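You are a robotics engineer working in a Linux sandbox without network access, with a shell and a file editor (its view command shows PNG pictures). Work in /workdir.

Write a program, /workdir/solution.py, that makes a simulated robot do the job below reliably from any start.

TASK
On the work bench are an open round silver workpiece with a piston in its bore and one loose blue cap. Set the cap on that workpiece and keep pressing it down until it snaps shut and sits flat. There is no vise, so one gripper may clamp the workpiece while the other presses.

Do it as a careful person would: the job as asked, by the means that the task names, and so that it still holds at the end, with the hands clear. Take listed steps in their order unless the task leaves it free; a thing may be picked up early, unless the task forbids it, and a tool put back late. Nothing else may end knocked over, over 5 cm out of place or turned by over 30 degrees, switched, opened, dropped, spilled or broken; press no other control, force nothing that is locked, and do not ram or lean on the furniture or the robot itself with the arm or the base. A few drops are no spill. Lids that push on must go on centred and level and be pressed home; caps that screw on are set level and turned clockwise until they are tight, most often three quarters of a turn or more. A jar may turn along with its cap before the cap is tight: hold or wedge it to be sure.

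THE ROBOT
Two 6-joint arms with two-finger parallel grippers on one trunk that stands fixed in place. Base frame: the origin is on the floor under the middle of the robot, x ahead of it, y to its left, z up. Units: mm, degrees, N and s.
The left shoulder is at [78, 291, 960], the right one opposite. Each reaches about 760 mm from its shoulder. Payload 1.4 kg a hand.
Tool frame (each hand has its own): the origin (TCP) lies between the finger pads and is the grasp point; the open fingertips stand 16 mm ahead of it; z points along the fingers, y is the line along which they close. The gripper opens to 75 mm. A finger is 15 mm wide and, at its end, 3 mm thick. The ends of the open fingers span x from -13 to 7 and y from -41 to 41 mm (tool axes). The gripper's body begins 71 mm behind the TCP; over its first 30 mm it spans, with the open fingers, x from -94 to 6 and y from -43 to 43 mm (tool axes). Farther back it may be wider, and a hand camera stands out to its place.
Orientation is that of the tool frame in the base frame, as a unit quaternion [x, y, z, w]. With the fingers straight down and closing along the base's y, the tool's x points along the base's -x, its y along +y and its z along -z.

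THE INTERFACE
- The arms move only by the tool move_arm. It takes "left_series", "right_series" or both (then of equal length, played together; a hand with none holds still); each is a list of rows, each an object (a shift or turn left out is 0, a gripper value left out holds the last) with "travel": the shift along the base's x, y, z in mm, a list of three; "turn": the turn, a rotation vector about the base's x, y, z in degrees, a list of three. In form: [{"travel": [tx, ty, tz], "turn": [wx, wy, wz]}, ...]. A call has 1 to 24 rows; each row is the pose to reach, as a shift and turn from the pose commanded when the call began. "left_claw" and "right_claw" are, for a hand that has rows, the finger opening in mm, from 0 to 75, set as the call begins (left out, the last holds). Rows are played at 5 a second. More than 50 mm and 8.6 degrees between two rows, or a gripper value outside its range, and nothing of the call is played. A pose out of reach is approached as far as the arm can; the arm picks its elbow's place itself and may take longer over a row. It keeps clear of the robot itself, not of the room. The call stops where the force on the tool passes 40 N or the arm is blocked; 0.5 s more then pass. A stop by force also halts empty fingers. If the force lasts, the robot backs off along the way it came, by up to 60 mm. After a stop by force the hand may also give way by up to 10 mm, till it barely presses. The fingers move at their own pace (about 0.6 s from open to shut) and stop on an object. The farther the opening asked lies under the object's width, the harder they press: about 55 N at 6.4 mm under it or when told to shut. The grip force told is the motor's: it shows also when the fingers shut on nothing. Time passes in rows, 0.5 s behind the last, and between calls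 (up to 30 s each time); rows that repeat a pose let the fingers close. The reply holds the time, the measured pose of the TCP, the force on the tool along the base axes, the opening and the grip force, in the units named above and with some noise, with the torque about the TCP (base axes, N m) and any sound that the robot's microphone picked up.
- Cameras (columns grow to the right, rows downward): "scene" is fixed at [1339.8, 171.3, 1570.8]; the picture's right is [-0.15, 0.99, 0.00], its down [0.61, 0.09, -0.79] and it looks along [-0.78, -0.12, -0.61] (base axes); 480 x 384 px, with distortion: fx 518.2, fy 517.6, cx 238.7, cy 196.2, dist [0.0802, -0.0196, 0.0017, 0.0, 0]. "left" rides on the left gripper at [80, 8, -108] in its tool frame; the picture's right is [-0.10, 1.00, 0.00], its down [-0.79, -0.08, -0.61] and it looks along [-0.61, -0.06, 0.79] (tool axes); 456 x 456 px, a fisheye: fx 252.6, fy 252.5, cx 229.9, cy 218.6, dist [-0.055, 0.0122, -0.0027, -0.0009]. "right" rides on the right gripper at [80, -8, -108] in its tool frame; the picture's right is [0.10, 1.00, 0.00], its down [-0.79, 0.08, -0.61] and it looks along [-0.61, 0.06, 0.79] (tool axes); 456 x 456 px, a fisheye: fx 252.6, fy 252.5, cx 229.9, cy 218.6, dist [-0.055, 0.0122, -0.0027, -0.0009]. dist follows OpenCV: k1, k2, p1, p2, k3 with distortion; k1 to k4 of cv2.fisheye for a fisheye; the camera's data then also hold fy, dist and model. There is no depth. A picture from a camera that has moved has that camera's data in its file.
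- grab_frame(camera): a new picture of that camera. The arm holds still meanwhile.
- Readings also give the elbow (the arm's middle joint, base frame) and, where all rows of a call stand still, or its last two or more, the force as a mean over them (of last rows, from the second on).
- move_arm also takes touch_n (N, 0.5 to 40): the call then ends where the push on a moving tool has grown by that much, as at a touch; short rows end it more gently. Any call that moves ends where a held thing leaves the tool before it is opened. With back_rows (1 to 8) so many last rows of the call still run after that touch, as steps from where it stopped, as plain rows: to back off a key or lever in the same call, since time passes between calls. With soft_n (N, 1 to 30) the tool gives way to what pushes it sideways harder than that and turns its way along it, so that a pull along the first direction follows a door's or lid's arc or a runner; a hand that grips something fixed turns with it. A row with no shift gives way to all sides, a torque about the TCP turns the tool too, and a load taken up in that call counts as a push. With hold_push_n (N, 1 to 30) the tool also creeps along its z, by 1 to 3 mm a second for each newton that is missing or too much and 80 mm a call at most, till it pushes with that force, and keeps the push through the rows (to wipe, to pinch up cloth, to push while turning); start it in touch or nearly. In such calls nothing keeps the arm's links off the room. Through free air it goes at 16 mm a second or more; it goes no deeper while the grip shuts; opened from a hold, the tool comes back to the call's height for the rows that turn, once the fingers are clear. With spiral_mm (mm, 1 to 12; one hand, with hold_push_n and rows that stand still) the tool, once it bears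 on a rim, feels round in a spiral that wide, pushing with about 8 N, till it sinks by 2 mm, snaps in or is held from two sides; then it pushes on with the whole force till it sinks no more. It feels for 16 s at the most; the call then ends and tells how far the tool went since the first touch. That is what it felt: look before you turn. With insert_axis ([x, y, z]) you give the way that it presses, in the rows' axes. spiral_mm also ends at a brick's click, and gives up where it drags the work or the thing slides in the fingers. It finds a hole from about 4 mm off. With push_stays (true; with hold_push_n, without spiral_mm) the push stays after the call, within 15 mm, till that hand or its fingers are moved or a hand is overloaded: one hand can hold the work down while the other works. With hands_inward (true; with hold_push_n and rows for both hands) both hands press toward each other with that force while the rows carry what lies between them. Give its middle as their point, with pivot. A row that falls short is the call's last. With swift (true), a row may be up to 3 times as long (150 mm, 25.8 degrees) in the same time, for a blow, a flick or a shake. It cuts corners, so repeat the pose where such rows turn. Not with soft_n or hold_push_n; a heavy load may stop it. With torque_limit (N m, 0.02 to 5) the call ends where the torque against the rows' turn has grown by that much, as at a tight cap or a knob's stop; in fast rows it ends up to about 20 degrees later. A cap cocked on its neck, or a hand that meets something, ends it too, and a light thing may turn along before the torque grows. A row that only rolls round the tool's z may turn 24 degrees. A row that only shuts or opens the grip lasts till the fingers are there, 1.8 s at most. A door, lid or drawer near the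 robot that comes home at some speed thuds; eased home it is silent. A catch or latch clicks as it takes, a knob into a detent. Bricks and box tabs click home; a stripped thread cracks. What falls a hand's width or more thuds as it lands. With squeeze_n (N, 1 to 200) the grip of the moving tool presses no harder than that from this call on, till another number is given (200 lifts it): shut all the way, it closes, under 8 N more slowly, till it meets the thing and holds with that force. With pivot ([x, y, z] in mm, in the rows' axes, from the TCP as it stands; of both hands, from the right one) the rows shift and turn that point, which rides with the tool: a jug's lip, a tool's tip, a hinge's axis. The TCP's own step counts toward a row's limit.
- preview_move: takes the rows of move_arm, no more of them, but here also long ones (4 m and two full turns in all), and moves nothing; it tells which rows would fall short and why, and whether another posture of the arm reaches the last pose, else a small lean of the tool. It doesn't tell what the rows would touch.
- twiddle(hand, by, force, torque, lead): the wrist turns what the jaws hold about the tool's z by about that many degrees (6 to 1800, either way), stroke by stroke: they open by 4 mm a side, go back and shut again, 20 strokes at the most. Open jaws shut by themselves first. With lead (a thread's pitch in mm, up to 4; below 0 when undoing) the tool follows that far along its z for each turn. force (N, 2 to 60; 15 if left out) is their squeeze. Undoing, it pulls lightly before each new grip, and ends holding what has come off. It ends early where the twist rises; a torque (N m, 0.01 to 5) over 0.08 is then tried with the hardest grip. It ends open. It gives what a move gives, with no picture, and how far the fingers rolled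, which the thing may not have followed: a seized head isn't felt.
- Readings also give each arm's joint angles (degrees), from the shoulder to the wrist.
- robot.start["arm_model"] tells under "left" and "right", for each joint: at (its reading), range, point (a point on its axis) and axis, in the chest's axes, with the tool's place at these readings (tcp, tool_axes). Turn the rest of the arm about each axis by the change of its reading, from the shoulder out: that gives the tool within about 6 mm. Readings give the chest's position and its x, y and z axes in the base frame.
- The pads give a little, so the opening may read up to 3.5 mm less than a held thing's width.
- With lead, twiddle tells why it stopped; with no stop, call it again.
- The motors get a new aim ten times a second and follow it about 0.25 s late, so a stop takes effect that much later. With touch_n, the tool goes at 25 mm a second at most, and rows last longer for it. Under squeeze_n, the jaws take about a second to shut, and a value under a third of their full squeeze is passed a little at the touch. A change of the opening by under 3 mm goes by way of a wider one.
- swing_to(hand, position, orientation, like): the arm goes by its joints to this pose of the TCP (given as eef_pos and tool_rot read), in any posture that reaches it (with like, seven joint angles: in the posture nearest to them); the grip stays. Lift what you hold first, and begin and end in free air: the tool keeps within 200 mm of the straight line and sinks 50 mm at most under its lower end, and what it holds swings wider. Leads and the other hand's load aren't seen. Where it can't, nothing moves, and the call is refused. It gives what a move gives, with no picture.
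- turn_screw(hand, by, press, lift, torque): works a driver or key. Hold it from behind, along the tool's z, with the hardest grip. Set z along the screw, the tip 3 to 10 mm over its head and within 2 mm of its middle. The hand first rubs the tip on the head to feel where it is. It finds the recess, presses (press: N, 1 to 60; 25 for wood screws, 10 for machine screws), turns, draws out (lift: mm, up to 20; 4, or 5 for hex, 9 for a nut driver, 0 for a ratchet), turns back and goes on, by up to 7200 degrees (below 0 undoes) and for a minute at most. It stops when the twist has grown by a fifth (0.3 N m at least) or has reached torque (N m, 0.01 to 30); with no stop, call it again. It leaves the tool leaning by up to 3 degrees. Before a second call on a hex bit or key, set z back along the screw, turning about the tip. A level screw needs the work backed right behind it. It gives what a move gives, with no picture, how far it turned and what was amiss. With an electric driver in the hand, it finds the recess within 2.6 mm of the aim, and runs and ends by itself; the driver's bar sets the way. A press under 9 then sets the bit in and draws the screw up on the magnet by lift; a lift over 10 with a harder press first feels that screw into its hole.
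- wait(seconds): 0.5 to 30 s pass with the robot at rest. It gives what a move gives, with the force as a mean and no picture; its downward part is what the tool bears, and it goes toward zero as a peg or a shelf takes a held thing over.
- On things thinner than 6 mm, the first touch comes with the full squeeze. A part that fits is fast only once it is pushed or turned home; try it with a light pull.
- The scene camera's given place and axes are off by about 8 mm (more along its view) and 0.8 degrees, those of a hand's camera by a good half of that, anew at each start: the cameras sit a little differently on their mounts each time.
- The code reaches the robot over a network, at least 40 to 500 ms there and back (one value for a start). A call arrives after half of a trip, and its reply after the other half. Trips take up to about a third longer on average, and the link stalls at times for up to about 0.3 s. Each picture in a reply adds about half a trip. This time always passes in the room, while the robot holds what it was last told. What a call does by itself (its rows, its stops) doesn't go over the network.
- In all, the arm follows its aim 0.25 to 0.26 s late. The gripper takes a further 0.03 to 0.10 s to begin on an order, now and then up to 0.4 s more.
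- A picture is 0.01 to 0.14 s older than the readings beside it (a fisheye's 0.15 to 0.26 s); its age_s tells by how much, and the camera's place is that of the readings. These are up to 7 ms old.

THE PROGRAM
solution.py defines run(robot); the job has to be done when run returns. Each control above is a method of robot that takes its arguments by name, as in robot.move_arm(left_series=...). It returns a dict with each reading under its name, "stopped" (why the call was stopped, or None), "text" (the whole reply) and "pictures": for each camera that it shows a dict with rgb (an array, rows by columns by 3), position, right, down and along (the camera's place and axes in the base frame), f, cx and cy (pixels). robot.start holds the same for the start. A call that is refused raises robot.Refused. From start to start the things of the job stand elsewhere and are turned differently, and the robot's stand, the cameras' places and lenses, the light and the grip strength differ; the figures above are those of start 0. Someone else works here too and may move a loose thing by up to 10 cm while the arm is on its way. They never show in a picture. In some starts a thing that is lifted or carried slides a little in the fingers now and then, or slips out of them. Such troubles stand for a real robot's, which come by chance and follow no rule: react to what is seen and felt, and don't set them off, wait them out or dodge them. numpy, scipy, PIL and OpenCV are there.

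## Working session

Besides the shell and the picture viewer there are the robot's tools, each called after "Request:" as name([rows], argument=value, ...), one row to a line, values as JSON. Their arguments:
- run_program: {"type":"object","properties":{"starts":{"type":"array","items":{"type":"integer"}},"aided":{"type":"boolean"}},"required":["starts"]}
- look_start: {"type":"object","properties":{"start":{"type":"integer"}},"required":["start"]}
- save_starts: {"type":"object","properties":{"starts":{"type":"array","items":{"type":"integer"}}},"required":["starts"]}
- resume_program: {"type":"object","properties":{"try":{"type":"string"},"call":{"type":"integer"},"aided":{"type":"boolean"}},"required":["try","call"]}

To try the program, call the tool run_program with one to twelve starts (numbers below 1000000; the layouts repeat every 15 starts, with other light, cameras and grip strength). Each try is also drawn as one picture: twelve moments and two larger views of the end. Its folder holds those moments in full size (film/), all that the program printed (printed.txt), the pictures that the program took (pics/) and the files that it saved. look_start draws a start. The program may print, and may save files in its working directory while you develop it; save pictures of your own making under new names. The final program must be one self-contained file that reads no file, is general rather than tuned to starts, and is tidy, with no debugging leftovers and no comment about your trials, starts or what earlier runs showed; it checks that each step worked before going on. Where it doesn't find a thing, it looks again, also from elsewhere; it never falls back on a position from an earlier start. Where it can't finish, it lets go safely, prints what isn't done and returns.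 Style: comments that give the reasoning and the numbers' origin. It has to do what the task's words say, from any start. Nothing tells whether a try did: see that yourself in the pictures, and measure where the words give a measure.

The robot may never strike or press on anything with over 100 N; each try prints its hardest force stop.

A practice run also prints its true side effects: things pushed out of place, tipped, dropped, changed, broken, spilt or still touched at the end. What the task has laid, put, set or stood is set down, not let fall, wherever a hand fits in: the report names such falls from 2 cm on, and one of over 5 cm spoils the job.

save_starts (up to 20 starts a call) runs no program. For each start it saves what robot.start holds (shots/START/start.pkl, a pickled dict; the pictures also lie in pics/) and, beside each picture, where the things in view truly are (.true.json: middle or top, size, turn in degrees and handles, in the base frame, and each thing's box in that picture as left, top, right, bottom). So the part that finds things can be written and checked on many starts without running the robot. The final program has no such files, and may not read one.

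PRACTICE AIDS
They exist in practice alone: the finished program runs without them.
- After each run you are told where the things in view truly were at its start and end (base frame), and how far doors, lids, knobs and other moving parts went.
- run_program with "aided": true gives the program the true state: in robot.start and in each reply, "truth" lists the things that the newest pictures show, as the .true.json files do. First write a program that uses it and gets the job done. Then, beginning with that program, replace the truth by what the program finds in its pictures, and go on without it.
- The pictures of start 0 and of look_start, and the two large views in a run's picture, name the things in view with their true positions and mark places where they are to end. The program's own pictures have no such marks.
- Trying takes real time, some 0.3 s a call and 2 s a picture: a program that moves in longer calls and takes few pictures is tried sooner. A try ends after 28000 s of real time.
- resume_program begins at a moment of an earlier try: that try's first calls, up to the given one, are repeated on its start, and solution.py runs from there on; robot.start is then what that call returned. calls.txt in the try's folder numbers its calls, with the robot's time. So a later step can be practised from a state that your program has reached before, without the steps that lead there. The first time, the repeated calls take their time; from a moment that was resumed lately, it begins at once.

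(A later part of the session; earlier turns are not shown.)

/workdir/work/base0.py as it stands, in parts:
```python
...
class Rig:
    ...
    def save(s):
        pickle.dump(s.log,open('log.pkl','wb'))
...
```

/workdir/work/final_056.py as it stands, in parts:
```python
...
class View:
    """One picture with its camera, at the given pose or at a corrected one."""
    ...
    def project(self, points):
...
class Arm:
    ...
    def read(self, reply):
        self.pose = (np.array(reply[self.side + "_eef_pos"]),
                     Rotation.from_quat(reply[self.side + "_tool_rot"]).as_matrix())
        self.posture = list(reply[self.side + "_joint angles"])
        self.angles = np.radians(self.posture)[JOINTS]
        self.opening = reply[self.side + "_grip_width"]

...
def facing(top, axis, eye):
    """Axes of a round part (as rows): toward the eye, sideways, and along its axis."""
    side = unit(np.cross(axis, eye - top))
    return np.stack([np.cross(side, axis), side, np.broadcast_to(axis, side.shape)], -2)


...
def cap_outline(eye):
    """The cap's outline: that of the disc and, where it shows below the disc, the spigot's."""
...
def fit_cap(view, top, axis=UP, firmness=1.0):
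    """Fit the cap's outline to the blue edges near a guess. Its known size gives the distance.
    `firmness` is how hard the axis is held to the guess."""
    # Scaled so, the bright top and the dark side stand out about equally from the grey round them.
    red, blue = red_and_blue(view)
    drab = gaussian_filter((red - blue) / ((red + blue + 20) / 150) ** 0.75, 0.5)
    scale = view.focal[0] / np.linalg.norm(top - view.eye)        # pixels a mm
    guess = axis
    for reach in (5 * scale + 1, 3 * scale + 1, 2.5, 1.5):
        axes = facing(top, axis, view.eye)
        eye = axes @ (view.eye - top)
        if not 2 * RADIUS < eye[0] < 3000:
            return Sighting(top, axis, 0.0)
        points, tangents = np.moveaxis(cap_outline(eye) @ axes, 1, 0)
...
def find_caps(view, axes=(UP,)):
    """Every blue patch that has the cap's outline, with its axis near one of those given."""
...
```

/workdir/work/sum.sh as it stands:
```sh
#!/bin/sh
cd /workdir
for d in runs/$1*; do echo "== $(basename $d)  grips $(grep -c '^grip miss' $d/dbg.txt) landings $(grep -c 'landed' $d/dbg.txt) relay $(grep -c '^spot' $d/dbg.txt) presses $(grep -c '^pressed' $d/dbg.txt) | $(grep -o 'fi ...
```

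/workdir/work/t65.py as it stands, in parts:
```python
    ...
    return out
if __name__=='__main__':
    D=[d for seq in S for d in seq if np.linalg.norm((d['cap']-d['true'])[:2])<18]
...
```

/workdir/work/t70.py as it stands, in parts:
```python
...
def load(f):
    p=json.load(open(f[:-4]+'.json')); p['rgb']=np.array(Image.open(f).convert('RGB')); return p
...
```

```bash
cd /workdir && sed -n 1,140p runs/065_start13/dbg.txt | cut -c1-135 | sed 's/TRUE.*//' | awk 'NR>12 && NR<80'; for r in 063 064 065; do sh work/sum.sh $r | grep '^==' | awk '{printf "%s:%s ", substr($2,10), $4}'; echo; done
```

```text
[pic 3] cap [669.3 -83.8 780. ] [2.4 2.8] 1.00 skew [0. 0. 0.] 
work [692.6  50.7 792.2] 0.53 (array([692.6,  50.6, 792.2]), '0.53')
lean least 43.5 wanted 48.5 to place 64.5
  t 27.1 r at [667.5 -83.1 819.2] err [2.8 0.3 9.1] [ 0.6 -1.  -0.1] F [-0.6 -0.9  0.7] w 66.1 q3 54
  t 28.6 r at [665.  -84.1 810.5] err [ 1.1 -0.6  6.3] [ 0.3 -0.4 -0.2] F [-5.4 -2.7  0.6] w 66.1 q3 54
[pic 4] cap [672.5 -80.1 783.4] [0.2 0. ] 1.00 skew [-1.1 -3.2  1.5] 
lean least 44.0 wanted 49.0 to place 65.0
  t 30.8 r at [663.4 -84.1 802.8] err [-0.8 -1.3  4.6] [ 0.   0.3 -0. ] F [-6.1 -2.3  1.1] w 66.1 q3 54
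  t 32.0 r at [666.7 -82.7 804.4] err [ 1.  -0.9  7.8] [ 0.3 -0.3 -0. ] F [-3.2 -3.   1.1] w 66.1 q3 54
  t 33.3 r at [666.5 -82.2 802.7] err [ 1.8 -0.4  8.6] [ 0.2 -0.4 -0.1] F [-0.9 -1.   1.6] w 66.1 q3 54
  t 34.6 r at [666.5 -81.7 801.1] err [2.6 0.4 8.5] [ 0.4 -0.8 -0.1] F [-3.6 -1.9  1.5] w 66.1 q3 54
  t 35.9 r at [666.  -82.  800.6] err [2.9 0.8 8.4] [ 0.4 -0.9 -0.1] F [1.6 0.9 1.5] w 66.1 q3 54
  t 37.4 r at [665.4 -82.7 797.8] err [ 2.5  0.3 10.9] [ 0.4 -0.9 -0.1] F [-0.1 -0.1  1.9] w 66.1 q3 55
  t 38.8 r at [664.2 -82.6 791.9] err [1.3 0.4 8.4] [ 0.3 -0.4  0. ] F [-1.9 -0.6  1.8] w 66.1 q3 54
grip miss [-1.2  0.1 -0.6]
  t 41.1 r at [664.3 -82.9 791.9] err [1.4 0.1 2.4] [ 0.3 -0.4  0. ] F [-1.8 -0.8  1. ] w 38.6 q3 54
sag [-1.1 -0.2 -0.6]
[pic 5] held [1.5 0.2 6.6] [-6.  -4.6] 0.70 depth 10.0
  t 43.3 r at [664.4 -82.7 792. ] err [1.5 0.3 2.5] [ 0.3 -0.4  0. ] F [-2.1 -1.  -0.3] w 65.6 q3 54
[pic 6] cap [674.7 -78.5 784. ] [-0.3 -0.4] 1.00 skew [-1.1 -3.4  1.4] 
lean least 44.0 wanted 49.0 to place 64.5
  t 45.0 r at [665.1 -82.6 793. ] err [ 0.  -0.5  3.2] [ 0.2  0.  -0.1] F [-3.4 -1.5  0.7] w 65.6 q3 54
  t 46.3 r at [667.7 -81.3 794.9] err [ 0.8 -0.3  5.2] [ 0.1 -0.3 -0.1] F [0.  0.1 0.2] w 65.6 q3 54
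  t 47.6 r at [667.8 -81.2 794.8] err [ 1.  -0.2  6.4] [ 0.1 -0.4 -0.1] F [-2.8 -0.5  1.7] w 65.6 q3 54
  t 48.9 r at [668.9 -81.  795. ] err [ 2.2 -0.   9.3] [ 0.3 -0.9 -0. ] F [ 0.8 -0.1  2.5] w 65.6 q3 54
  t 50.2 r at [669.  -80.7 793.8] err [ 2.7  0.3 10.9] [ 0.4 -1.  -0. ] F [ 0.6 -0.6  1.6] w 65.6 q3 54
  t 51.4 r at [668.6 -80.9 791.8] err [3.4 0.4 9.5] [ 0.4 -1.1 -0.2] F [-0.8 -0.6  1.9] w 65.6 q3 54
grip miss [ 1.1  0.2 -1.1]
  t 53.8 r at [665.6 -81.7 790.1] err [ 0.4 -0.4  1.8] [-0.  -0.3 -0.1] F [ 0.4 -0.2  0. ] w 38.6 q3 54
sag [-1.9 -0.6 -2.8]
[pic 7] held [0.3 0.4 6.2] [-2.6 -3.5] 0.74 depth 10.9
  t 55.7 r at [665.7 -81.9 790.1] err [ 0.5 -0.6  1.8] [-0.  -0.3 -0.1] F [ 0.  -0.8  0.9] w 66.0 q3 54
[pic 8] cap [674.8 -77.9 784.6] [-5.1 -2.4] 0.72 skew [-0.9 -3.   1.2] 
lean least 37.0 wanted 57.5 to place 57.5
  t 57.7 r at [666.  -82.8 784.2] err [-0.4 -1.8 -8. ] [-0.9  0.3 -0.3] F [ 4.5  2.8 -2.1] w 66.0 q3 70
  t 59.2 r at [665.8 -81.5 786.8] err [ -0.9  -1.8 -10.6] [-0.9  0.5 -0.1] F [ 3.1  1.1 -2.2] w 66.0 q3 70
  t 60.7 r at [665.9 -81.7 790.6] err [ -1.   -2.2 -10.3] [-0.9  0.5 -0.1] F [ 2.4  0.9 -2.1] w 66.0 q3 70
  t 61.9 r at [665.3 -81.1 791.3] err [ -1.7  -1.8 -10.7] [-0.9  0.6 -0.1] F [ 1.7  0.6 -2.4] w 66.0 q3 70
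grip miss [-1.1 -0.1 -0.9]
  t 65.2 r at [665.2 -80.6 792.7] err [-1.8 -1.3 -9.3] [-0.5  0.7 -0.3] F [3.9 0.8 0.2] w 38.6 q3 70
sag [-1.2  0.4  0.5]
[pic 9] held [ 3.9  0.3 11.8] [5.6 2. ] 0.92 depth 4.1
  t 67.1 r at [665.2 -80.5 792.8] err [-1.8 -1.2 -9.2] [-0.5  0.7 -0.3] F [ 4.2  1.5 -2.5] w 65.8 q3 70
[pic 10] cap [673.7 -77.  781.7] [4.9 2.4] 0.93 skew [-0.6  2.6  0.8] 
lean least 44.0 wanted 49.0 to place 64.0
  t 69.1 r at [672.1 -77.7 805.6] err [ 4.7  1.5 12.9] [ 0.5 -1.4 -0. ] F [-2.1 -1.1  0.5] w 65.8 q3 54
  t 70.8 r at [667.4 -79.7 796.7] err [ 3.5  0.6 10. ] [ 0.3 -1.1  0. ] F [-2.5 -1.2  2.4] w 65.8 q3 55
  t 72.1 r at [666.2 -79.8 792.2] err [2.3 0.3 8. ] [ 0.1 -0.8  0.1] F [-3.8 -1.7  1.9] w 65.8 q3 55
  t 73.3 r at [666.4 -79.5 791.1] err [1.6 0.2 6.6] [ 0.  -0.5  0.1] F [-5.2 -2.2  2. ] w 65.8 q3 54
  t 74.6 r at [667.2 -79.8 790.4] err [ 1.7 -0.4  4.8] [ 0.1 -0.7 -0.1] F [-8.2 -3.2  2. ] w 65.8 q3 55
grip miss [-0.2 -0.6 -1.2]
  t 76.7 r at [665.8 -79.3 789.7] err [0.3 0.1 1.3] [-0.1 -0.2  0.1] F [-8.4 -4.2  1.3] w 38.9 q3 55
sag [-1.6 -0.1 -1.9]
[pic 11] held [0.3 0.4 7.2] [-2.3 -2.1] 0.82 depth 10.2
  t 78.7 r at [665.8 -79.7 789.9] err [ 0.3 -0.3  1.5] [ 0.  -0.3 -0.1] F [-0.1  0.  -0.1] w 65.5 q3 55
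[pic 12] cap [674.4 -75.9 784.1] [-3.5 -1.2] 0.81 skew [-0.9 -2.7  1.3] 
lean least 38.5 wanted 59.0 to place 59.0
  t 80.7 r at [665.8 -79.9 785. ] err [-0.3 -1.  -7.1] [-0.3  0.8 -0.1] F [ 6.4  1.8 -1.7] w 65.5 q3 67
  t 82.1 r at [665.9 -79.7 785.5] err [ -0.5  -1.5 -11.2] [-0.3  0.7 -0.2] F [ 4.   1.2 -2.2] w 65.5 q3 67
  t 83.6 r at [665.7 -79.9 790.5] err [ -0.8  -2.  -12. ] [-0.4  0.9 -0.1] F [ 3.7  1.3 -2.5] w 65.5 q3 67
  t 84.9 r at [666.  -79.2 792.6] err [ -0.8  -2.  -10.9] [-0.4  0.9 -0.1] F [ 6.   2.1 -1.6] w 65.5 q3 67
grip miss [-0.1 -0.3  0.5]
  t 88.2 r at [665.3 -79.5 793.5] err [ -1.5  -2.3 -10. ] [-0.2  0.8 -0.2] F [3.  1.2 0.2] w 38.5 q3 67
sag [-0.8 -0.6  1.4]
[pic 13] held [ 3.2 -0.  13.9] [4.6 1.5] 0.88 depth 3.5
  t 90.1 r at [665.2 -79.4 792.8] err [ -1.6  -2.2 -10.7] [-0.5  0.9 -0.1] F [ 0.1 -0.8 -0.5] w 65.5 q3 67
[pic 14] cap [674.  -75.5 782.5] [3.7 1.4] 0.98 skew [-1.   0.9  1.3] 
230:1 231:1 232:9 233:1 234:4 235:2 236:4 237:3 238:2 239:1 240:4 241:3 
123:1 124:2 127:8 212:1 214:1 217:2 234:1 235:5 237:4 46:3 55:1 60:2 
123:2 124:1 13:11 211:6 212:2 214:1 234:1 235:1 236:2 237:6 55:1 60:2 
```

```bash
cd /workdir && cat > work/t72.py <<'EOF'
import pickle, sys, numpy as np
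from PIL import Image, ImageDraw
exec(open('work/final_056.py').read())
np.set_printoptions(precision=1,suppress=True)
LOG=pickle.load(open(sys.argv[1]+'/log.pkl','rb')); idx=[int(a) for a in sys.argv[2:]]
W=Image.new('RGB',(450*3,450*((len(idx)+2)//3)))
for k,i in enumerate(idx):
    e=LOG[i]; v=View(e['pic']); caps=[c for c in find_caps(v) if np.linalg.norm(c.top-v.eye)<200]
    im=Image.fromarray((255*(e['pic']['rgb']/255.)**.7).astype(np.uint8))
    box=(155,120,305,270); s=3; im=im.crop(box).resize((450,450),Image.BICUBIC); d=ImageDraw.Draw(im)
    for c in caps:
        c=fit_cap(v,c.top,c.axis,0.3)
        ax=facing(c.top,c.axis,v.eye); pts=c.top+(cap_outline(ax@(v.eye-c.top))@ax)[:,0]
        for p in v.project(pts):
            x,y=(p+0.5-box[:2])*s; d.ellipse([x-1,y-1,x+1,y+1],fill='red')
        print(i,c.top,np.degrees(c.axis[:2]),round(c.quality,2),'eye over top',round((v.eye-c.top)@c.axis,1))
    im=im.rotate(180); ImageDraw.Draw(im).text((3,3),str(i),fill='yellow'); W.paste(im,((k%3)*450,(k//3)*450))
W.save('work/a.png')
EOF
python work/t72.py runs/065_start13 4 5 6 7 8 9
```

```text
4 [670.3 -82.6 782.7] [2.6 2.8] 1.0 eye over top 37.9
4 [ 692.7 -213.7  813. ] [8.1 3.8] 0.66 eye over top -0.1
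5 [666.8 -82.5 786.5] [-3.4 -1.8] 0.71 eye over top 34.3
6 [673.3 -80.1 783.1] [2.3 2.4] 1.0 eye over top 21.2
7 [668.8 -80.6 785.3] [-0.3 -1.1] 0.72 eye over top 25.2
8 [673.6 -79.3 783.8] [-2.8  0. ] 0.7 eye over top 31.4
9 [671.  -79.  782.1] [2.8 2. ] 0.92 eye over top 0.6
```

View /workdir/work/a.png

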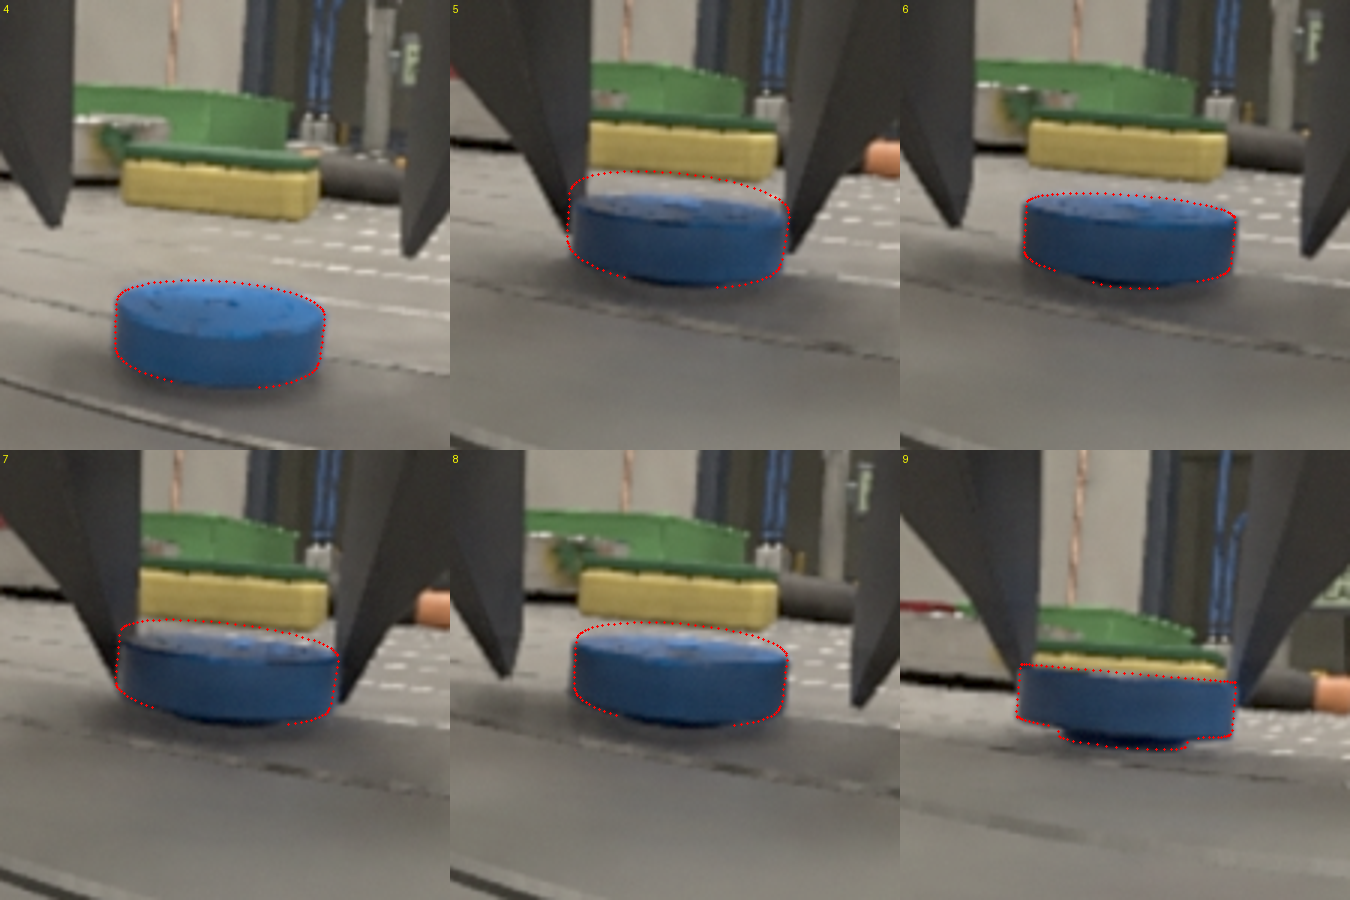

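```bash
cd /workdir && nproc && cat > work/t73.py <<'EOF'
import pickle, sys, glob, re, numpy as np
from multiprocessing import Pool
src=open('work/final_056.py').read()
old='drab = gaussian_filter((red - blue) / ((red + blue + 20) / 150) ** 0.75, 0.5)'
assert old in src
V={'old':src}
for c in (0,8,20): V['clip%d'%c]=src.replace(old,'drab = gaussian_filter(np.minimum((red - blue) / ((red + blue + 20) / 150) ** 0.75, %d), 0.5)'%c)
M={}
for k,s in V.items(): M[k]={}; exec(s,M[k])
def one(d):
    out=[]
    try: LOG=pickle.load(open(d+'/log.pkl','rb'))
    except Exception: return out
    for i,e in enumerate(LOG):
        if e['name']=='scene': continue
        row={}
        for k,m in M.items():
            v=m['View'](e['pic']); caps=[c for c in m['find_caps'](v) if np.linalg.norm(c.top-v.eye)<260]
            if not caps: continue
            c=max(caps,key=lambda c:c.quality); c=m['fit_cap'](v,c.top,c.axis,0.3)
            row[k]=(c.top,c.axis,c.quality,v.eye)
        out.append((d,i,e['tag'],row))
    return out
if __name__=='__main__':
    ds=sorted(glob.glob('runs/06[345]_*'))
    with Pool(4) as p: R=sum(p.map(one,ds),[])
    pickle.dump(R,open('work/clip.pkl','wb'))
    for k in M:
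        q=np.array([r[3][k][2] if k in r[3] else 0 for r in R if r[3]])
        print(k,len(q),'mean q %.3f'%q.mean(),'<0.85: %d'%(q<0.85).sum(),'<0.75: %d'%(q<0.75).sum(),'<0.5: %d'%(q<0.5).sum())
        if k!='old':
            D=np.array([np.r_[np.linalg.norm(r[3][k][0]-r[3][k][3])-np.linalg.norm(r[3]['old'][0]-r[3][k][3]),r[3][k][0][2]-r[3]['old'][0][2],np.degrees(np.linalg.norm(r[3][k][1]-r[3]['old'][1]))] for r in R if k in r[3] and 'old' in r[3] and r[3]['old'][2]>0.9])
            print('   vs old where old is good: dist, z, axis: mean',D.mean(0).round(2),'sd',D.std(0).round(2),'max',np.abs(D).max(0).round(1))
EOF
OMP_NUM_THREADS=1 timeout 560 python work/t73.py
```

```text
2
old 670 mean q 0.867 <0.85: 217 <0.75: 138 <0.5: 16
clip0 670 mean q 0.880 <0.85: 194 <0.75: 116 <0.5: 16
   vs old where old is good: dist, z, axis: mean [ 0.08 -0.02  0.13] sd [0.27 0.06 0.32] max [1.9 0.3 2.2]
clip8 670 mean q 0.880 <0.85: 195 <0.75: 120 <0.5: 15
   vs old where old is good: dist, z, axis: mean [ 0.06 -0.01  0.1 ] sd [0.22 0.05 0.27] max [1.6 0.3 2.3]
clip20 670 mean q 0.881 <0.85: 189 <0.75: 113 <0.5: 15
   vs old where old is good: dist, z, axis: mean [ 0.03 -0.01  0.07] sd [0.14 0.03 0.2 ] max [1.1 0.2 2.3]
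```

```bash
cd /workdir && ls work | head -150 && cat work/build.sh work/final.sh && wc -l work/p*.py
```

```text
R64.pkl
R_blueness.npy
R_new.npy
R_now.npy
R_p75.npy
R_sqrt.npy
a.png
align.pkl
base0.py
build.sh
clip.pkl
dev.py
final.sh
final_056.py
first.pkl
flip.pkl
held.pkl
held_036.pkl
held_046.pkl
kin.py
lib.py
mont.py
o1.txt
o2.txt
p0_head.py
p1_camera.py
p2_motion.py
p3_old.txt
p3_parts.py
p4_old.txt
p4_work.py
p5_056.txt
p5_job.py
p5_old.txt
scenes.png
show.sh
slots.py
sum.sh
t1.py
t10.py
t11.py
t12.py
t13.py
t14.py
t15.py
t16.py
t17.py
t18.py
t19.py
t2.py
t20.py
t21.py
t22.py
t23.py
t24.py
t25.py
t26.py
t27.py
t28.py
t29.py
t3.py
t30.py
t31.py
t4.py
t40.py
t41.py
t42.py
t5.py
t50.py
t51.py
t52.py
t53.py
t54.py
t55.py
t56.py
t57.py
t58.py
t59.py
t6.py
t60.py
t61.py
t62.py
t63.py
t64.py
t65.py
t66.py
t67.py
t68.py
t7.py
t70.py
t71.py
t72.py
t73.py
t8.py
t9.py
trueE.pkl
trueW.pkl
trueW2.pkl
vis0.py
wp.png
x1.py
x10.py
x11.py
x2.py
x3.py
x4.py
x5.py
x6.py
x7.py
x8.py
x9.py
#!/bin/sh
cd /workdir
cat work/p[0-5]_*.py work/dev.py > solution.py
python3 -m py_compile solution.py
#!/bin/sh
cd /workdir
cat work/p[0-5]_*.py | grep -v '# DEV' > solution.py
python3 -m py_compile solution.py
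   15 work/p0_head.py
  129 work/p1_camera.py
  284 work/p2_motion.py
  136 work/p3_parts.py
  134 work/p4_work.py
  566 work/p5_job.py
 1264 total
```

```bash
cd /workdir && cat work/p0_head.py work/p1_*.py work/p2_*.py
```

```text
"""Set the blue cap on the silver workpiece and press it home.

The hands' cameras find both parts by their known outlines. One hand takes the cap by its sides; if it
can't reach the workpiece, it leaves the cap on the bench for the other. The cap is brought over the
workpiece by pictures that show both, set on the rim, drawn across until its spigot drops into the bore,
and pressed straight down until it is heard to snap. The workpiece stays put under such a push, so it
needs no clamp. Lengths are in mm, in the base frame unless said otherwise.
"""
import cv2
import numpy as np
from scipy.ndimage import gaussian_filter, map_coordinates
from scipy.optimize import least_squares, minimize
from scipy.spatial.transform import Rotation

UP = np.array([0.0, 0.0, 1.0])


def unit(v):
    return v / np.linalg.norm(v, axis=-1, keepdims=True)


def level(v):
    """The horizontal part of a vector."""
    return v * np.array([1.0, 1.0, 0.0])


def tilt(axis):
    """Degrees from the vertical."""
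    return np.degrees(np.arccos(min(axis[2], 1.0)))


def turn(rotvec):
    return Rotation.from_rotvec(rotvec).as_matrix()


# ---------------------------------------------------------------- pictures

def camera_pose(picture):
    axes = np.column_stack([picture["right"], picture["down"], picture["along"]])
    return np.array(picture["position"], float), Rotation.from_matrix(axes).as_matrix()


class View:
    """One picture with its camera, at the given pose or at a corrected one."""

    def __init__(self, picture, pose=None):
        self.rgb = picture["rgb"].astype(np.float32)
        self.eye, self.axes = pose or camera_pose(picture)
        self.focal = np.array([picture["f"], picture["fy"]])
        self.centre = np.array([picture["cx"], picture["cy"]])
        self.dist = np.array(picture["dist"], float)
        self.fisheye = picture["model"] == "fisheye"
        self.grey = gaussian_filter(self.rgb.mean(2), 0.5)

    def project(self, points):
        x, y, z = np.moveaxis((points - self.eye) @ self.axes, -1, 0)
        k = self.dist
        if self.fisheye:
            radius = np.hypot(x, y) + 1e-9
            angle = np.arctan2(radius, z)
            scale = angle * np.polyval([k[3], k[2], k[1], k[0], 1.0], angle ** 2) / radius
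            u, v = x * scale, y * scale
        else:
            x, y = x / z, y / z
            r2 = x * x + y * y
            scale = np.polyval([k[4], k[1], k[0], 1.0], r2)
            u = x * scale + 2 * k[2] * x * y + k[3] * (r2 + 2 * x * x)
            v = y * scale + 2 * k[3] * x * y + k[2] * (r2 + 2 * y * y)
        return np.stack([u, v], -1) * self.focal + self.centre

    def rays(self, pixels):
        undistort = cv2.fisheye.undistortPoints if self.fisheye else cv2.undistortPoints
        lens = np.array([[self.focal[0], 0, self.centre[0]], [0, self.focal[1], self.centre[1]], [0, 0, 1]])
        flat = undistort(np.array(pixels, float).reshape(-1, 1, 2), lens, self.dist)[:, 0]
        return unit(np.c_[flat, np.ones(len(flat))] @ self.axes.T)

    def outline(self, points, tangents):
        """Pixels of points on a curve, and the curve's normals in the picture (to its left)."""
        pixels = self.project(points)
        run = unit(self.project(points + 0.2 * tangents) - pixels)
        return pixels, np.stack([run[..., 1], -run[..., 0]], -1)


def sample(image, pixels):
    return map_coordinates(image, [pixels[..., 1], pixels[..., 0]], order=1, mode="nearest")


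def rise(image, pixels, normals, half=0.7):
    """How much the image grows across an edge, along its normals."""
    return sample(image, pixels + half * normals) - sample(image, pixels - half * normals)


def snap_to_edges(image, pixels, normals, reach):
    """For each outline point the steepest rise within `reach` pixels: its place and its height."""
    steps = np.arange(-reach, reach + 0.01, 0.25)
    rises = rise(image, pixels[:, None] + steps[:, None] * normals[:, None], normals[:, None])
    height = rises.max(1)
    # The middle of the peak's upper part is steadier than its very top.
    peak = np.clip(rises - 0.6 * height[:, None], 0, None) * (np.abs(steps - steps[rises.argmax(1), None]) < 1.6)
    found = (peak * steps).sum(1) / (peak.sum(1) + 1e-9)
    return pixels + found[:, None] * normals, height


# ---------------------------------------------------------------- the fingers

def finger_outline(opening):
    """Points and tangents (tool frame) of the fingertips' outline as the hand's camera sees it.
    Measured in its pictures: the end is 12 mm wide and 2.7 mm thick; going back, the finger
    thickens by 0.18 and widens by 0.78 mm a mm."""
    points, tangents = [], []
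    for side in (1, -1):
        inner = side * opening / 2
        corners = np.array([[-6 - 0.78 * 20, inner, -4], [-6, inner, 16], [6, inner, 16],
                            [6, inner + side * 2.7, 16], [6, inner + side * (2.7 + 0.18 * 22), -6]])
        for a, b, count in zip(corners, corners[1:], (12, 4, 3, 12)):
            points += [a + (b - a) * (i + 0.5) / count for i in range(count)]
            tangents += [side * unit(b - a)] * count
    return np.array(points), np.array(tangents)


def find_mount(view, pose, opening):
    """The camera sits some mm off on its mount. Find the offset (camera axes) that puts the dark,
    open fingers where the picture shows them, and the share of their outline that agrees."""
    points, tangents = finger_outline(opening)
    points, tangents = pose[0] + points @ pose[1].T, tangents @ pose[1].T
    normals = view.outline(points, tangents)[1]
    shade = np.log(view.grey + 8)
    steps = np.arange(-12.0, 12.1, 0.75)
    grid = np.stack(np.meshgrid(steps, steps, np.arange(-13.5, 13.6, 1.5)), -1).reshape(-1, 3)
    pixels = view.project(points - (grid @ view.axes.T)[:, None])
    mount = grid[np.clip(rise(shade, pixels, normals, 1.3), -0.3, 0.3).mean(1).argmax()]

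    def drawn(p):     # the offset, and a small roll of the picture about the fingertips
        middle = points.mean(0)
        return view.project(middle + (points - middle) @ turn(view.axes[:, 2] * p[3]).T - view.axes @ p[:3])

    p = np.r_[mount, 0.0]
    for reach in (2.5, 1.5):
        edges, height = snap_to_edges(view.grey, drawn(p), normals, reach)
        weight = np.clip(height / 8, 0, 1)
        p = least_squares(lambda q: np.r_[weight * ((drawn(q) - edges) * normals).sum(1), 20 * q[3]],
                          p, loss="soft_l1", f_scale=0.3, x_scale=[1, 1, 1, 0.01]).x
    agrees = (np.abs(((drawn(p) - edges) * normals).sum(1)) < 0.7) & (height > 4)
    return p[:3], agrees.mean()


# ---------------------------------------------------------------- moving

JOINTS = [0, 1, 3, 4, 5, 6]      # the readings hold a dummy third joint
# N m per radian with which a joint is pulled toward its aim, from how the arm gives under load.
JOINT_STIFFNESS = np.array([80.0, 80.0, 80.0, 10.0, 10.0, 10.0])
ROW_MM, ROW_DEG, MAX_ROWS = 42.0, 7.0, 24     # inside move_arm's 50 mm and 8.6 degrees a row


class Setback(Exception):
    """A step did not work; the job goes on from a fresh look."""


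class Lost(Setback):
    """A part is not where it was, nor near there."""


def turn_between(start, end):
    return Rotation.from_matrix(end @ start.T).as_rotvec()


def pose_gap(start, end):
    return np.r_[end[0] - start[0], turn_between(start[1], end[1])]


def shifted(pose, step):
    return pose[0] + step[:3], turn(step[3:]) @ pose[1]


class Arm:
    """One arm: its kinematics, its camera, its last readings and the pose it was last told to take.

    The hand truly lies up to 30 mm and 6 degrees from its readings. The shift does no harm as long
    as the hand steers by its own camera. The turn is learnt from the level cap and kept in `skew`."""

    def __init__(self, side, start):
        self.side = side
        model = start["arm_model"][side]
        chest, axes = np.array(start["chest position"]), np.array(start["chest axes"])
        self.at = np.radians(model["at"])[JOINTS]
        self.points = chest + np.array(model["point"])[JOINTS] @ axes
        self.axes = unit(np.array(model["axis"])[JOINTS] @ axes)
        self.tool = (chest + np.array(model["tcp"]) @ axes,
                     Rotation.from_matrix((np.array(model["tool_axes"]) @ axes).T).as_matrix())
        self.foot, shoulder, elbow, wrist = self.points[:4]
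        self.shoulder = np.linalg.norm(level(shoulder - self.foot)), shoulder[2]
        self.span = np.linalg.norm(elbow - shoulder) + np.linalg.norm(wrist - elbow)
        from_wrist = self.tool[0] - wrist
        along = from_wrist @ self.tool[1][:, 2]
        self.from_wrist = np.array([np.sqrt(from_wrist @ from_wrist - along ** 2), 0.0, along])
        self.outward = np.array([0.0, np.sign(self.foot[1]), 0.0])
        self.read(start)
        self.aim = self.home = self.pose
        eye, eye_axes = camera_pose(start["pictures"][side])
        self.camera = (eye - self.pose[0]) @ self.pose[1], self.pose[1].T @ eye_axes      # in the tool frame
        self.mount, self.mount_agreement, self.skew = np.zeros(3), 0.0, np.eye(3)
        self.least_reserve = 22.0        # until the skew is known: 6 degrees shift the wrist that far

    def read(self, reply):
        self.pose = (np.array(reply[self.side + "_eef_pos"]),
                     Rotation.from_quat(reply[self.side + "_tool_rot"]).as_matrix())
        self.posture = list(reply[self.side + "_joint angles"])
        self.angles = np.radians(self.posture)[JOINTS]
        self.force = np.array(reply[self.side + "_force"])  # DEV
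        self.opening = reply[self.side + "_grip_width"]

    @property
    def tcp(self):
        return self.pose[0]

    @property
    def hand(self):
        """The tool's axes as they truly lie."""
        return self.pose[1] @ self.skew

    def pose_in(self, picture):
        """The tool's pose as it read when the hand took this picture."""
        eye, eye_axes = camera_pose(picture)
        axes = eye_axes @ self.camera[1].T
        return eye - axes @ self.camera[0], axes

    def view(self, picture):
        """The hand's picture with its camera where it truly was."""
        tcp, axes = self.pose_in(picture)
        hand = axes @ self.skew
        return View(picture, (tcp + hand @ (self.camera[0] + self.camera[1] @ self.mount), hand @ self.camera[1]))

    def calibrate(self, picture):
        """Learn the camera's seat from the open fingers, if they show better than before."""
        offset, agreement = find_mount(self.view(picture), (self.tcp, self.hand), self.opening)
        if agreement > max(self.mount_agreement, 0.5):
            self.mount, self.mount_agreement = self.mount + offset, agreement
        dbg('mount', self.side, self.mount, '%.2f' % agreement)  # DEV

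    def level_by(self, cap):
        """Learn the skew from a cap that truly lies level, unless that would make it over 10 degrees.
        Gives the cap's top as it then lies."""
        tip = turn(np.cross(cap.axis, UP))
        skew = self.pose[1].T @ tip @ self.hand
        if np.degrees(Rotation.from_matrix(skew).magnitude()) > 10:
            return cap.top
        self.skew = skew
        return self.tcp + tip @ (cap.top - self.tcp)

    def forward(self, angles):
        """The tool's pose at these joint angles, and its Jacobian (mm and radians)."""
        spin, shift, lines = np.eye(3), np.zeros(3), []
        for point, axis, angle in zip(self.points, self.axes, angles - self.at):
            lines.append((spin @ point + shift, spin @ axis))
            step = turn(axis * angle)
            shift, spin = shift + spin @ (point - step @ point), spin @ step
        tcp = spin @ self.tool[0] + shift
        jacobian = np.array([np.r_[np.cross(axis, tcp - point), axis] for point, axis in lines]).T
        return (tcp, spin @ self.tool[1]), jacobian

    def heading(self, place):
        return unit(level(place - self.foot))

    def distance(self, place):
        return np.linalg.norm(level(place - self.foot), axis=-1)

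    def attitude(self, place, lean):
        """True tool axes with the fingers pointing away from the arm's foot, leaning that many
        degrees out of the vertical, and closing along a horizontal line."""
        ahead, lean = self.heading(place), np.radians(lean)
        z = ahead * np.sin(lean) - UP * np.cos(lean)
        y = np.cross(UP, ahead)
        return np.column_stack([np.cross(y, z), y, z])

    def reserve(self, place, attitude):
        """How many mm the arm could still stretch with the TCP there. The skew (and 5 mm of sag) set the
        true wrist off the one that is read. With less reserve than 0.7 of that, the true hand hardly
        follows any more, and the elbow may run into its stop."""
        wrists = place - np.array([attitude @ self.skew.T, attitude]) @ self.from_wrist
        read, true = self.span - np.hypot(self.distance(wrists) - self.shoulder[0], wrists[:, 2] - self.shoulder[1])
        return read - max(0.7 * abs(read - true - 5.0) - 4.0, 0.0)

    def lean_for(self, place, point, reserve):
        """The least lean at which this point of the tool gets to the place with so much reserve."""
        for lean in np.arange(0.0, 80.0, 0.5):
            attitude = self.attitude(place, lean)
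            if self.reserve(place - attitude @ point, attitude) >= reserve:
                break
        return lean

    def aim_for(self, place, attitude):
        """The pose to command for a place, drawn toward the arm's foot as far as the reach demands."""
        while self.reserve(place, attitude) < self.least_reserve:
            place = place - self.heading(place) * (self.least_reserve + 0.1 - self.reserve(place, attitude))
        return place, attitude @ self.skew.T

    def gentle_step(self, shift):
        """The step of the aim that shifts the TCP so with the least motion of the joints, at the
        cost of a little lean. At a fixed lean, 1 mm outward has shoulder and elbow work against each
        other by up to 10 mm, which turns into height as soon as one of them sticks."""
        (tcp, axes), jacobian = self.forward(self.angles)
        levers = np.diag(np.maximum(np.linalg.norm(jacobian[:3], axis=0), 100.0))
        # In mm a radian: leaning (about the tool's y) counts like a joint's motion, other turns far more.
        turning = np.array([[2000.0], [200.0], [2000.0]]) * (axes.T @ jacobian[3:])
        terms = np.vstack([30 * jacobian[:3], levers, turning])
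        return jacobian @ np.linalg.lstsq(terms, np.r_[30 * shift, np.zeros(9)], rcond=None)[0]

    def spring_for(self, newtons):
        """The step of the aim at which the soft joints press straight down with this force.
        An aim plainly below the tool would also shove it outward, by half as much again."""
        pose, jacobian = self.forward(self.angles)
        torques = jacobian[:3].T @ (-UP * newtons) / 1000.0
        return pose_gap(pose, self.forward(self.angles + torques / JOINT_STIFFNESS)[0])


class Rig:
    """Both arms behind move_arm, addressed by absolute poses."""

    def __init__(self, robot):
        self.robot = robot
        self.arms = [Arm(side, robot.start) for side in ("right", "left")]
        self.snapped = False

    def other(self, arm):
        return self.arms[arm is self.arms[0]]

    def listen(self, reply):
        self.snapped |= any(line.startswith("heard") and "snap" in line for line in reply["text"].splitlines())
        return reply

    def picture(self, arm):
        """A new picture from the hand. The arm creeps on after a move, so its pose is renewed too."""
        reply = self.listen(self.robot.grab_frame(camera=arm.side))
        dbg_pic(self, arm.side, reply)  # DEV
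        arm.pose = arm.pose_in(reply["pictures"][arm.side])
        return reply["pictures"][arm.side]

    def play(self, paths, claws=None, **options):
        """Take the aims of the arms in `paths` through these poses, a row each."""
        for arm, path in paths.items():
            options[arm.side + "_series"] = [{"travel": gap[:3].tolist(), "turn": np.degrees(gap[3:]).tolist()}
                                             for gap in (pose_gap(arm.aim, pose) for pose in path)]
        for arm, opening in (claws or {}).items():
            options[arm.side + "_claw"] = float(opening)
        try:
            reply = self.listen(self.robot.move_arm(**options))
        except self.robot.Refused as refusal:
            raise Setback(str(refusal))
        for arm in self.arms:
            arm.read(reply)
        for arm, path in paths.items():
            # After a stop, or a row out of reach, the robot counts on from about where the tool is.
            cut_back = reply["stopped"] or arm.side + " hand out of reach" in reply["text"]
            arm.aim = arm.pose if cut_back else path[-1]
        dbg_move(self, paths, reply)  # DEV
        if reply["stopped"]:
            raise Setback(reply["stopped"])

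    def anchor(self, arm):
        """After a stop under load the robot's aim lies up to 15 mm from ours. A swing to the
        very pose that the hand is in, in free air, moves nothing and makes them agree again."""
        try:
            self.robot.swing_to(hand=arm.side, position=arm.tcp.tolist(), like=arm.posture,
                                orientation=Rotation.from_matrix(arm.pose[1]).as_quat().tolist())
        except self.robot.Refused:
            return
        arm.aim = arm.pose

    def move(self, aims, claws=None, row_mm=ROW_MM, rest=2, free=True, **options):
        """Take the aims straight to new poses, and rest there for some rows. After a long move the
        hand sways on in the joints' play for a second more, which the readings don't show."""
        gaps = {arm: pose_gap(arm.aim, aim) for arm, aim in aims.items()}
        if free and any(np.linalg.norm(gap[:3]) > 25 for gap in gaps.values()):
            rest += 6
        rows = max(max(np.linalg.norm(gap[:3]) / row_mm, np.degrees(np.linalg.norm(gap[3:])) / ROW_DEG, 1.0)
                   for gap in gaps.values())
        shares = np.r_[np.linspace(0.0, 1.0, int(np.ceil(rows)) + 1)[1:], np.ones(rest)]
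        paths = {arm: [shifted(arm.aim, gap * share) for share in shares] for arm, gap in gaps.items()}
        for first in range(0, len(shares), MAX_ROWS):
            self.play({arm: path[first:first + MAX_ROWS] for arm, path in paths.items()}, claws, **options)

    def nudge(self, arm, step, **options):
        """Shift the aim by a few mm, gently: a jerk makes the sticking joints jump."""
        self.move({arm: (arm.aim[0] + step, arm.aim[1])}, row_mm=3.0, **options)

    def swing(self, arm, place):
        """Head for a place by the first joint alone, which keeps the tool's height and reach."""
        spin = turn(np.cross(arm.heading(arm.tcp), arm.heading(place)))
        self.move({arm: (arm.foot + spin @ (arm.aim[0] - arm.foot), spin @ arm.aim[1])}, row_mm=8.0)

    def bear(self, arm, newtons):
        """Let the tool bear straight down with a light force, or with none."""
        self.move({arm: shifted(arm.pose, arm.spring_for(newtons))}, row_mm=5.0, free=False)

    def stroke(self, arm, newtons):
        """Press straight down with a force that rises, stays for a second and eases off again.
        This takes one call, since an arm that stays under such a load counts as blocked."""
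        pushes = np.r_[np.linspace(4.0, newtons, 9), np.full(4, newtons), np.linspace(newtons, 3.0, 9), 3.0, 3.0]
        self.play({arm: [shifted(arm.pose, arm.spring_for(push)) for push in pushes]})

    def go(self, arm, place, attitude, within=(3.0, 4.0), row_mm=20.0, **options):
        """Bring the TCP to a place in free air, within so many mm (sideways, in height).
        Friction holds the tool up to 3 mm beside its aim and 15 mm above or below it,
        so the aim is moved on by what the readings still lack."""
        place, axes = arm.aim_for(place, attitude)
        if np.linalg.norm(place - arm.tcp) > 12 or np.degrees(np.linalg.norm(turn_between(arm.aim[1], axes))) > 2.2:
            self.move({arm: (place, axes)}, row_mm=row_mm, **options)
        stuck = False
        for _ in range(16):
            miss, height = place - arm.tcp, arm.tcp[2]
            off_side, off_height = np.linalg.norm(miss[:2]) > within[0], abs(miss[2]) > within[1]
            if not off_side and not off_height:
                return
            lift = 0.65 * miss[2] + 1.5 * np.sign(miss[2]) * (stuck and off_height)
            step = np.clip((0.75 if off_side else 0.3) * level(miss) + UP * lift, -6.0, 6.0)
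            self.move({arm: shifted(arm.aim, arm.gentle_step(step))}, row_mm=3.0)
            stuck = abs(arm.tcp[2] - height) < 0.7
            if np.linalg.norm(arm.aim[0] - arm.tcp) > 36:        # the joints then push with over 4 N
                raise Setback("the %s hand is held up" % arm.side)
        dbg('go gave up', place - arm.tcp)  # DEV

    def lower(self, arm, place):
        """Come straight down in small steps until the TCP is there or something bears it."""
        for _ in range(30):
            miss = place - arm.tcp
            if miss[2] > -0.5 or arm.tcp[2] - arm.aim[0][2] > 21:
                return
            self.nudge(arm, 0.6 * level(miss) - UP * np.clip(-0.4 * miss[2], 2.5, 6.0))
```

```bash
cd /workdir && cat work/p3_parts.py
```

```text
# ---------------------------------------------------------------- the two parts

# Both parts are 40 mm across. A part's place is the middle of its top; depths count down from there.
RADIUS = 20.0
DISC, CAP_HEIGHT, SPIGOT_RADIUS = 10.0, 13.0, 12.0      # the cap: a disc on a short spigot
WORK_HEIGHT, GROOVE = 25.0, 9.3                         # the workpiece, and the groove round its side
EDGE = 0.2                       # the edges are broken, so outlines lie this far inside the corners
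# Ways in which a fallen cap may lean: 40 and 70 degrees from the vertical, all round.
TIPPED = [np.array([np.sin(tip) * np.cos(way), np.sin(tip) * np.sin(way), np.cos(tip)])
          for tip in np.radians([40, 70]) for way in np.radians(np.arange(0, 360, 45))]


class Sighting:
    """A part as fitted to one picture, and how well the picture bears it out (0 to 1)."""

    def __init__(self, top, axis, quality):
        self.top, self.axis, self.quality = top, axis, quality


def facing(top, axis, eye):
    """Axes of a round part (as rows): toward the eye, sideways, and along its axis."""
    side = unit(np.cross(axis, eye - top))
    return np.stack([np.cross(side, axis), side, np.broadcast_to(axis, side.shape)], -2)


def arc(radius, depth, first, last, count):
    """Points and tangents of an arc, in a part's axes; angles in degrees from the near side."""
    angles = np.radians(first + (last - first) * (np.arange(count) + 0.5) / count)
    cos, sin, sense = np.cos(angles), np.sin(angles), np.sign(last - first)
    return np.stack([np.c_[radius * cos, radius * sin, np.full(count, -depth)],
                     sense * np.c_[-sin, cos, np.zeros(count)]], 1)


def flanks(radius, upper, lower, distance, count):
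    """The same for the two straight sides of a cylinder seen from that distance."""
    near = radius ** 2 / distance
    wide = np.sqrt(radius ** 2 - near ** 2)
    return np.array([[[near, side * wide, -depth], [0.0, 0.0, side]]
                     for side in (1, -1) for depth in np.linspace(upper, lower, count)])


def cylinder_outline(radius, upper, lower, eye, count):
    """Its outline against the background, anticlockwise as seen from `eye` (in the part's axes)."""
    end = np.degrees(np.arccos(radius / eye[0]))
    top = (end, 360 - end) if eye[2] > -upper else (end, -end)
    bottom = (-end, end) if eye[2] > -lower else (360 - end, end)
    return np.concatenate([arc(radius - EDGE, upper + EDGE, *top, count),
                           arc(radius - EDGE, lower - EDGE, *bottom, count),
                           flanks(radius, upper + 1.0, lower - 1.0, eye[0], count // 5)])


def cap_outline(eye):
    """The cap's outline: that of the disc and, where it shows below the disc, the spigot's."""
    def crosses(points, radius, upper, lower):      # whether the line of sight meets that cylinder
        along = points[:, None] + np.linspace(-40, 40, 161)[:, None] * unit(points - eye)[:, None]
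        return ((np.hypot(along[..., 0], along[..., 1]) < radius)
                & (along[..., 2] < -upper) & (along[..., 2] > -lower)).any(1)

    disc = cylinder_outline(RADIUS, 0.0, DISC, eye, 40)
    spigot = cylinder_outline(SPIGOT_RADIUS, DISC - 1.0, CAP_HEIGHT, eye, 20)
    return np.concatenate([disc[~crosses(disc[:, 0], SPIGOT_RADIUS + 1.0, DISC - 1.0, CAP_HEIGHT)],
                           spigot[~crosses(spigot[:, 0], RADIUS, 0.0, DISC + 0.5)]])


def red_and_blue(view):
    """The two channels, balanced so that grey things, light or dark, have as much of each."""
    red, blue = view.rgb[..., 0], view.rgb[..., 2]
    return red * np.median((blue / (red + 1))[view.grey > 60]), blue


def blueness(view):
    """About 0.6 on the cap's side, 0.2 or more on its top, which mirrors the room, and under 0.1
    on grey metal."""
    red, blue = red_and_blue(view)
    return (blue - red) / (blue + red + 20)


def fit_cap(view, top, axis=UP, firmness=1.0):
    """Fit the cap's outline to the blue edges near a guess. Its known size gives the distance.
    `firmness` is how hard the axis is held to the guess."""
    # Scaled so, the bright top and the dark side stand out about equally from the grey round them.
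    red, blue = red_and_blue(view)
    drab = gaussian_filter((red - blue) / ((red + blue + 20) / 150) ** 0.75, 0.5)
    scale = view.focal[0] / np.linalg.norm(top - view.eye)        # pixels a mm
    guess = axis
    for reach in (5 * scale + 1, 3 * scale + 1, 2.5, 1.5):
        axes = facing(top, axis, view.eye)
        eye = axes @ (view.eye - top)
        if not 2 * RADIUS < eye[0] < 3000:
            return Sighting(top, axis, 0.0)
        points, tangents = np.moveaxis(cap_outline(eye) @ axes, 1, 0)
        pixels, normals = view.outline(top + points, tangents)
        edges, height = snap_to_edges(drab, pixels, -normals, reach)
        edges -= 0.25 * normals       # the blur lets the brighter bench eat so many pixels of the cap
        weight = np.clip(height / (0.6 * max(np.median(height), 5.0)), 0, 1) ** 2

        def misfit(p):
            tip = turn(p[3:] @ axes[:2])
            miss = ((view.project(top + p[:3] + points @ tip.T) - edges) * normals).sum(1)
            return np.r_[weight * miss, 8 * firmness * (tip @ axis - guess)]

        fit = least_squares(misfit, np.zeros(5), loss="soft_l1", f_scale=0.3, x_scale=[1, 1, 1, 0.03, 0.03])
        top, axis = top + fit.x[:3], turn(fit.x[3:] @ axes[:2]) @ axis
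    agrees = (np.abs(fit.fun[:-3]) < 0.8) & (weight > 0.4)
    inside = (sample(blueness(view), (pixels + 2 * pixels.mean(0)) / 3) > 0.12).mean()
    return Sighting(top, axis, agrees.mean() * inside)


def find_caps(view, axes=(UP,)):
    """Every blue patch that has the cap's outline, with its axis near one of those given."""
    count, labels, stats, middles = cv2.connectedComponentsWithStats((blueness(view) > 0.28).astype(np.uint8))
    found = []
    for i in range(1, count):
        if not 40 < stats[i, cv2.CC_STAT_AREA] < 12000:
            continue
        ray = view.rays(middles[i])[0]
        side = unit(np.cross(ray, UP))
        spread = view.rays(np.argwhere(labels == i)[:, ::-1]) @ np.column_stack([side, np.cross(ray, side)])
        distance = 2 * RADIUS / (np.ptp(spread, axis=0).max() + 1 / view.focal[0])
        firmness = (distance / 150) ** 3 if len(axes) == 1 else 0.05
        fits = [fit_cap(view, view.eye + ray * distance + axis * DISC / 2, axis, firmness) for axis in axes]
        found.append(max(fits, key=lambda cap: cap.quality))
    return [cap for cap in found if cap.quality > 0.5]


def upside_down(view, cap):
    """Whether the spigot's ring shows on the cap's upper face. The plain top strays from an even
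    shading by under 6 %, the ring by over 15 %. From under 15 degrees too little of the face shows."""
    rings = np.concatenate([arc(radius, 0.0, 0, 360, 24)[:, 0] for radius in (4, 6, 8, 10, 12)])
    pixels = view.project(cap.top + rings @ facing(cap.top, cap.axis, view.eye))
    shade = sample(gaussian_filter(np.log(view.rgb[..., 2] + 10), 0.7), pixels)
    plane = np.c_[np.ones(len(pixels)), pixels]
    uneven = np.abs(shade - plane @ np.linalg.lstsq(plane, shade, rcond=None)[0]).mean()
    return uneven > 0.11 and tilt(unit(view.eye - cap.top)) < 75
```

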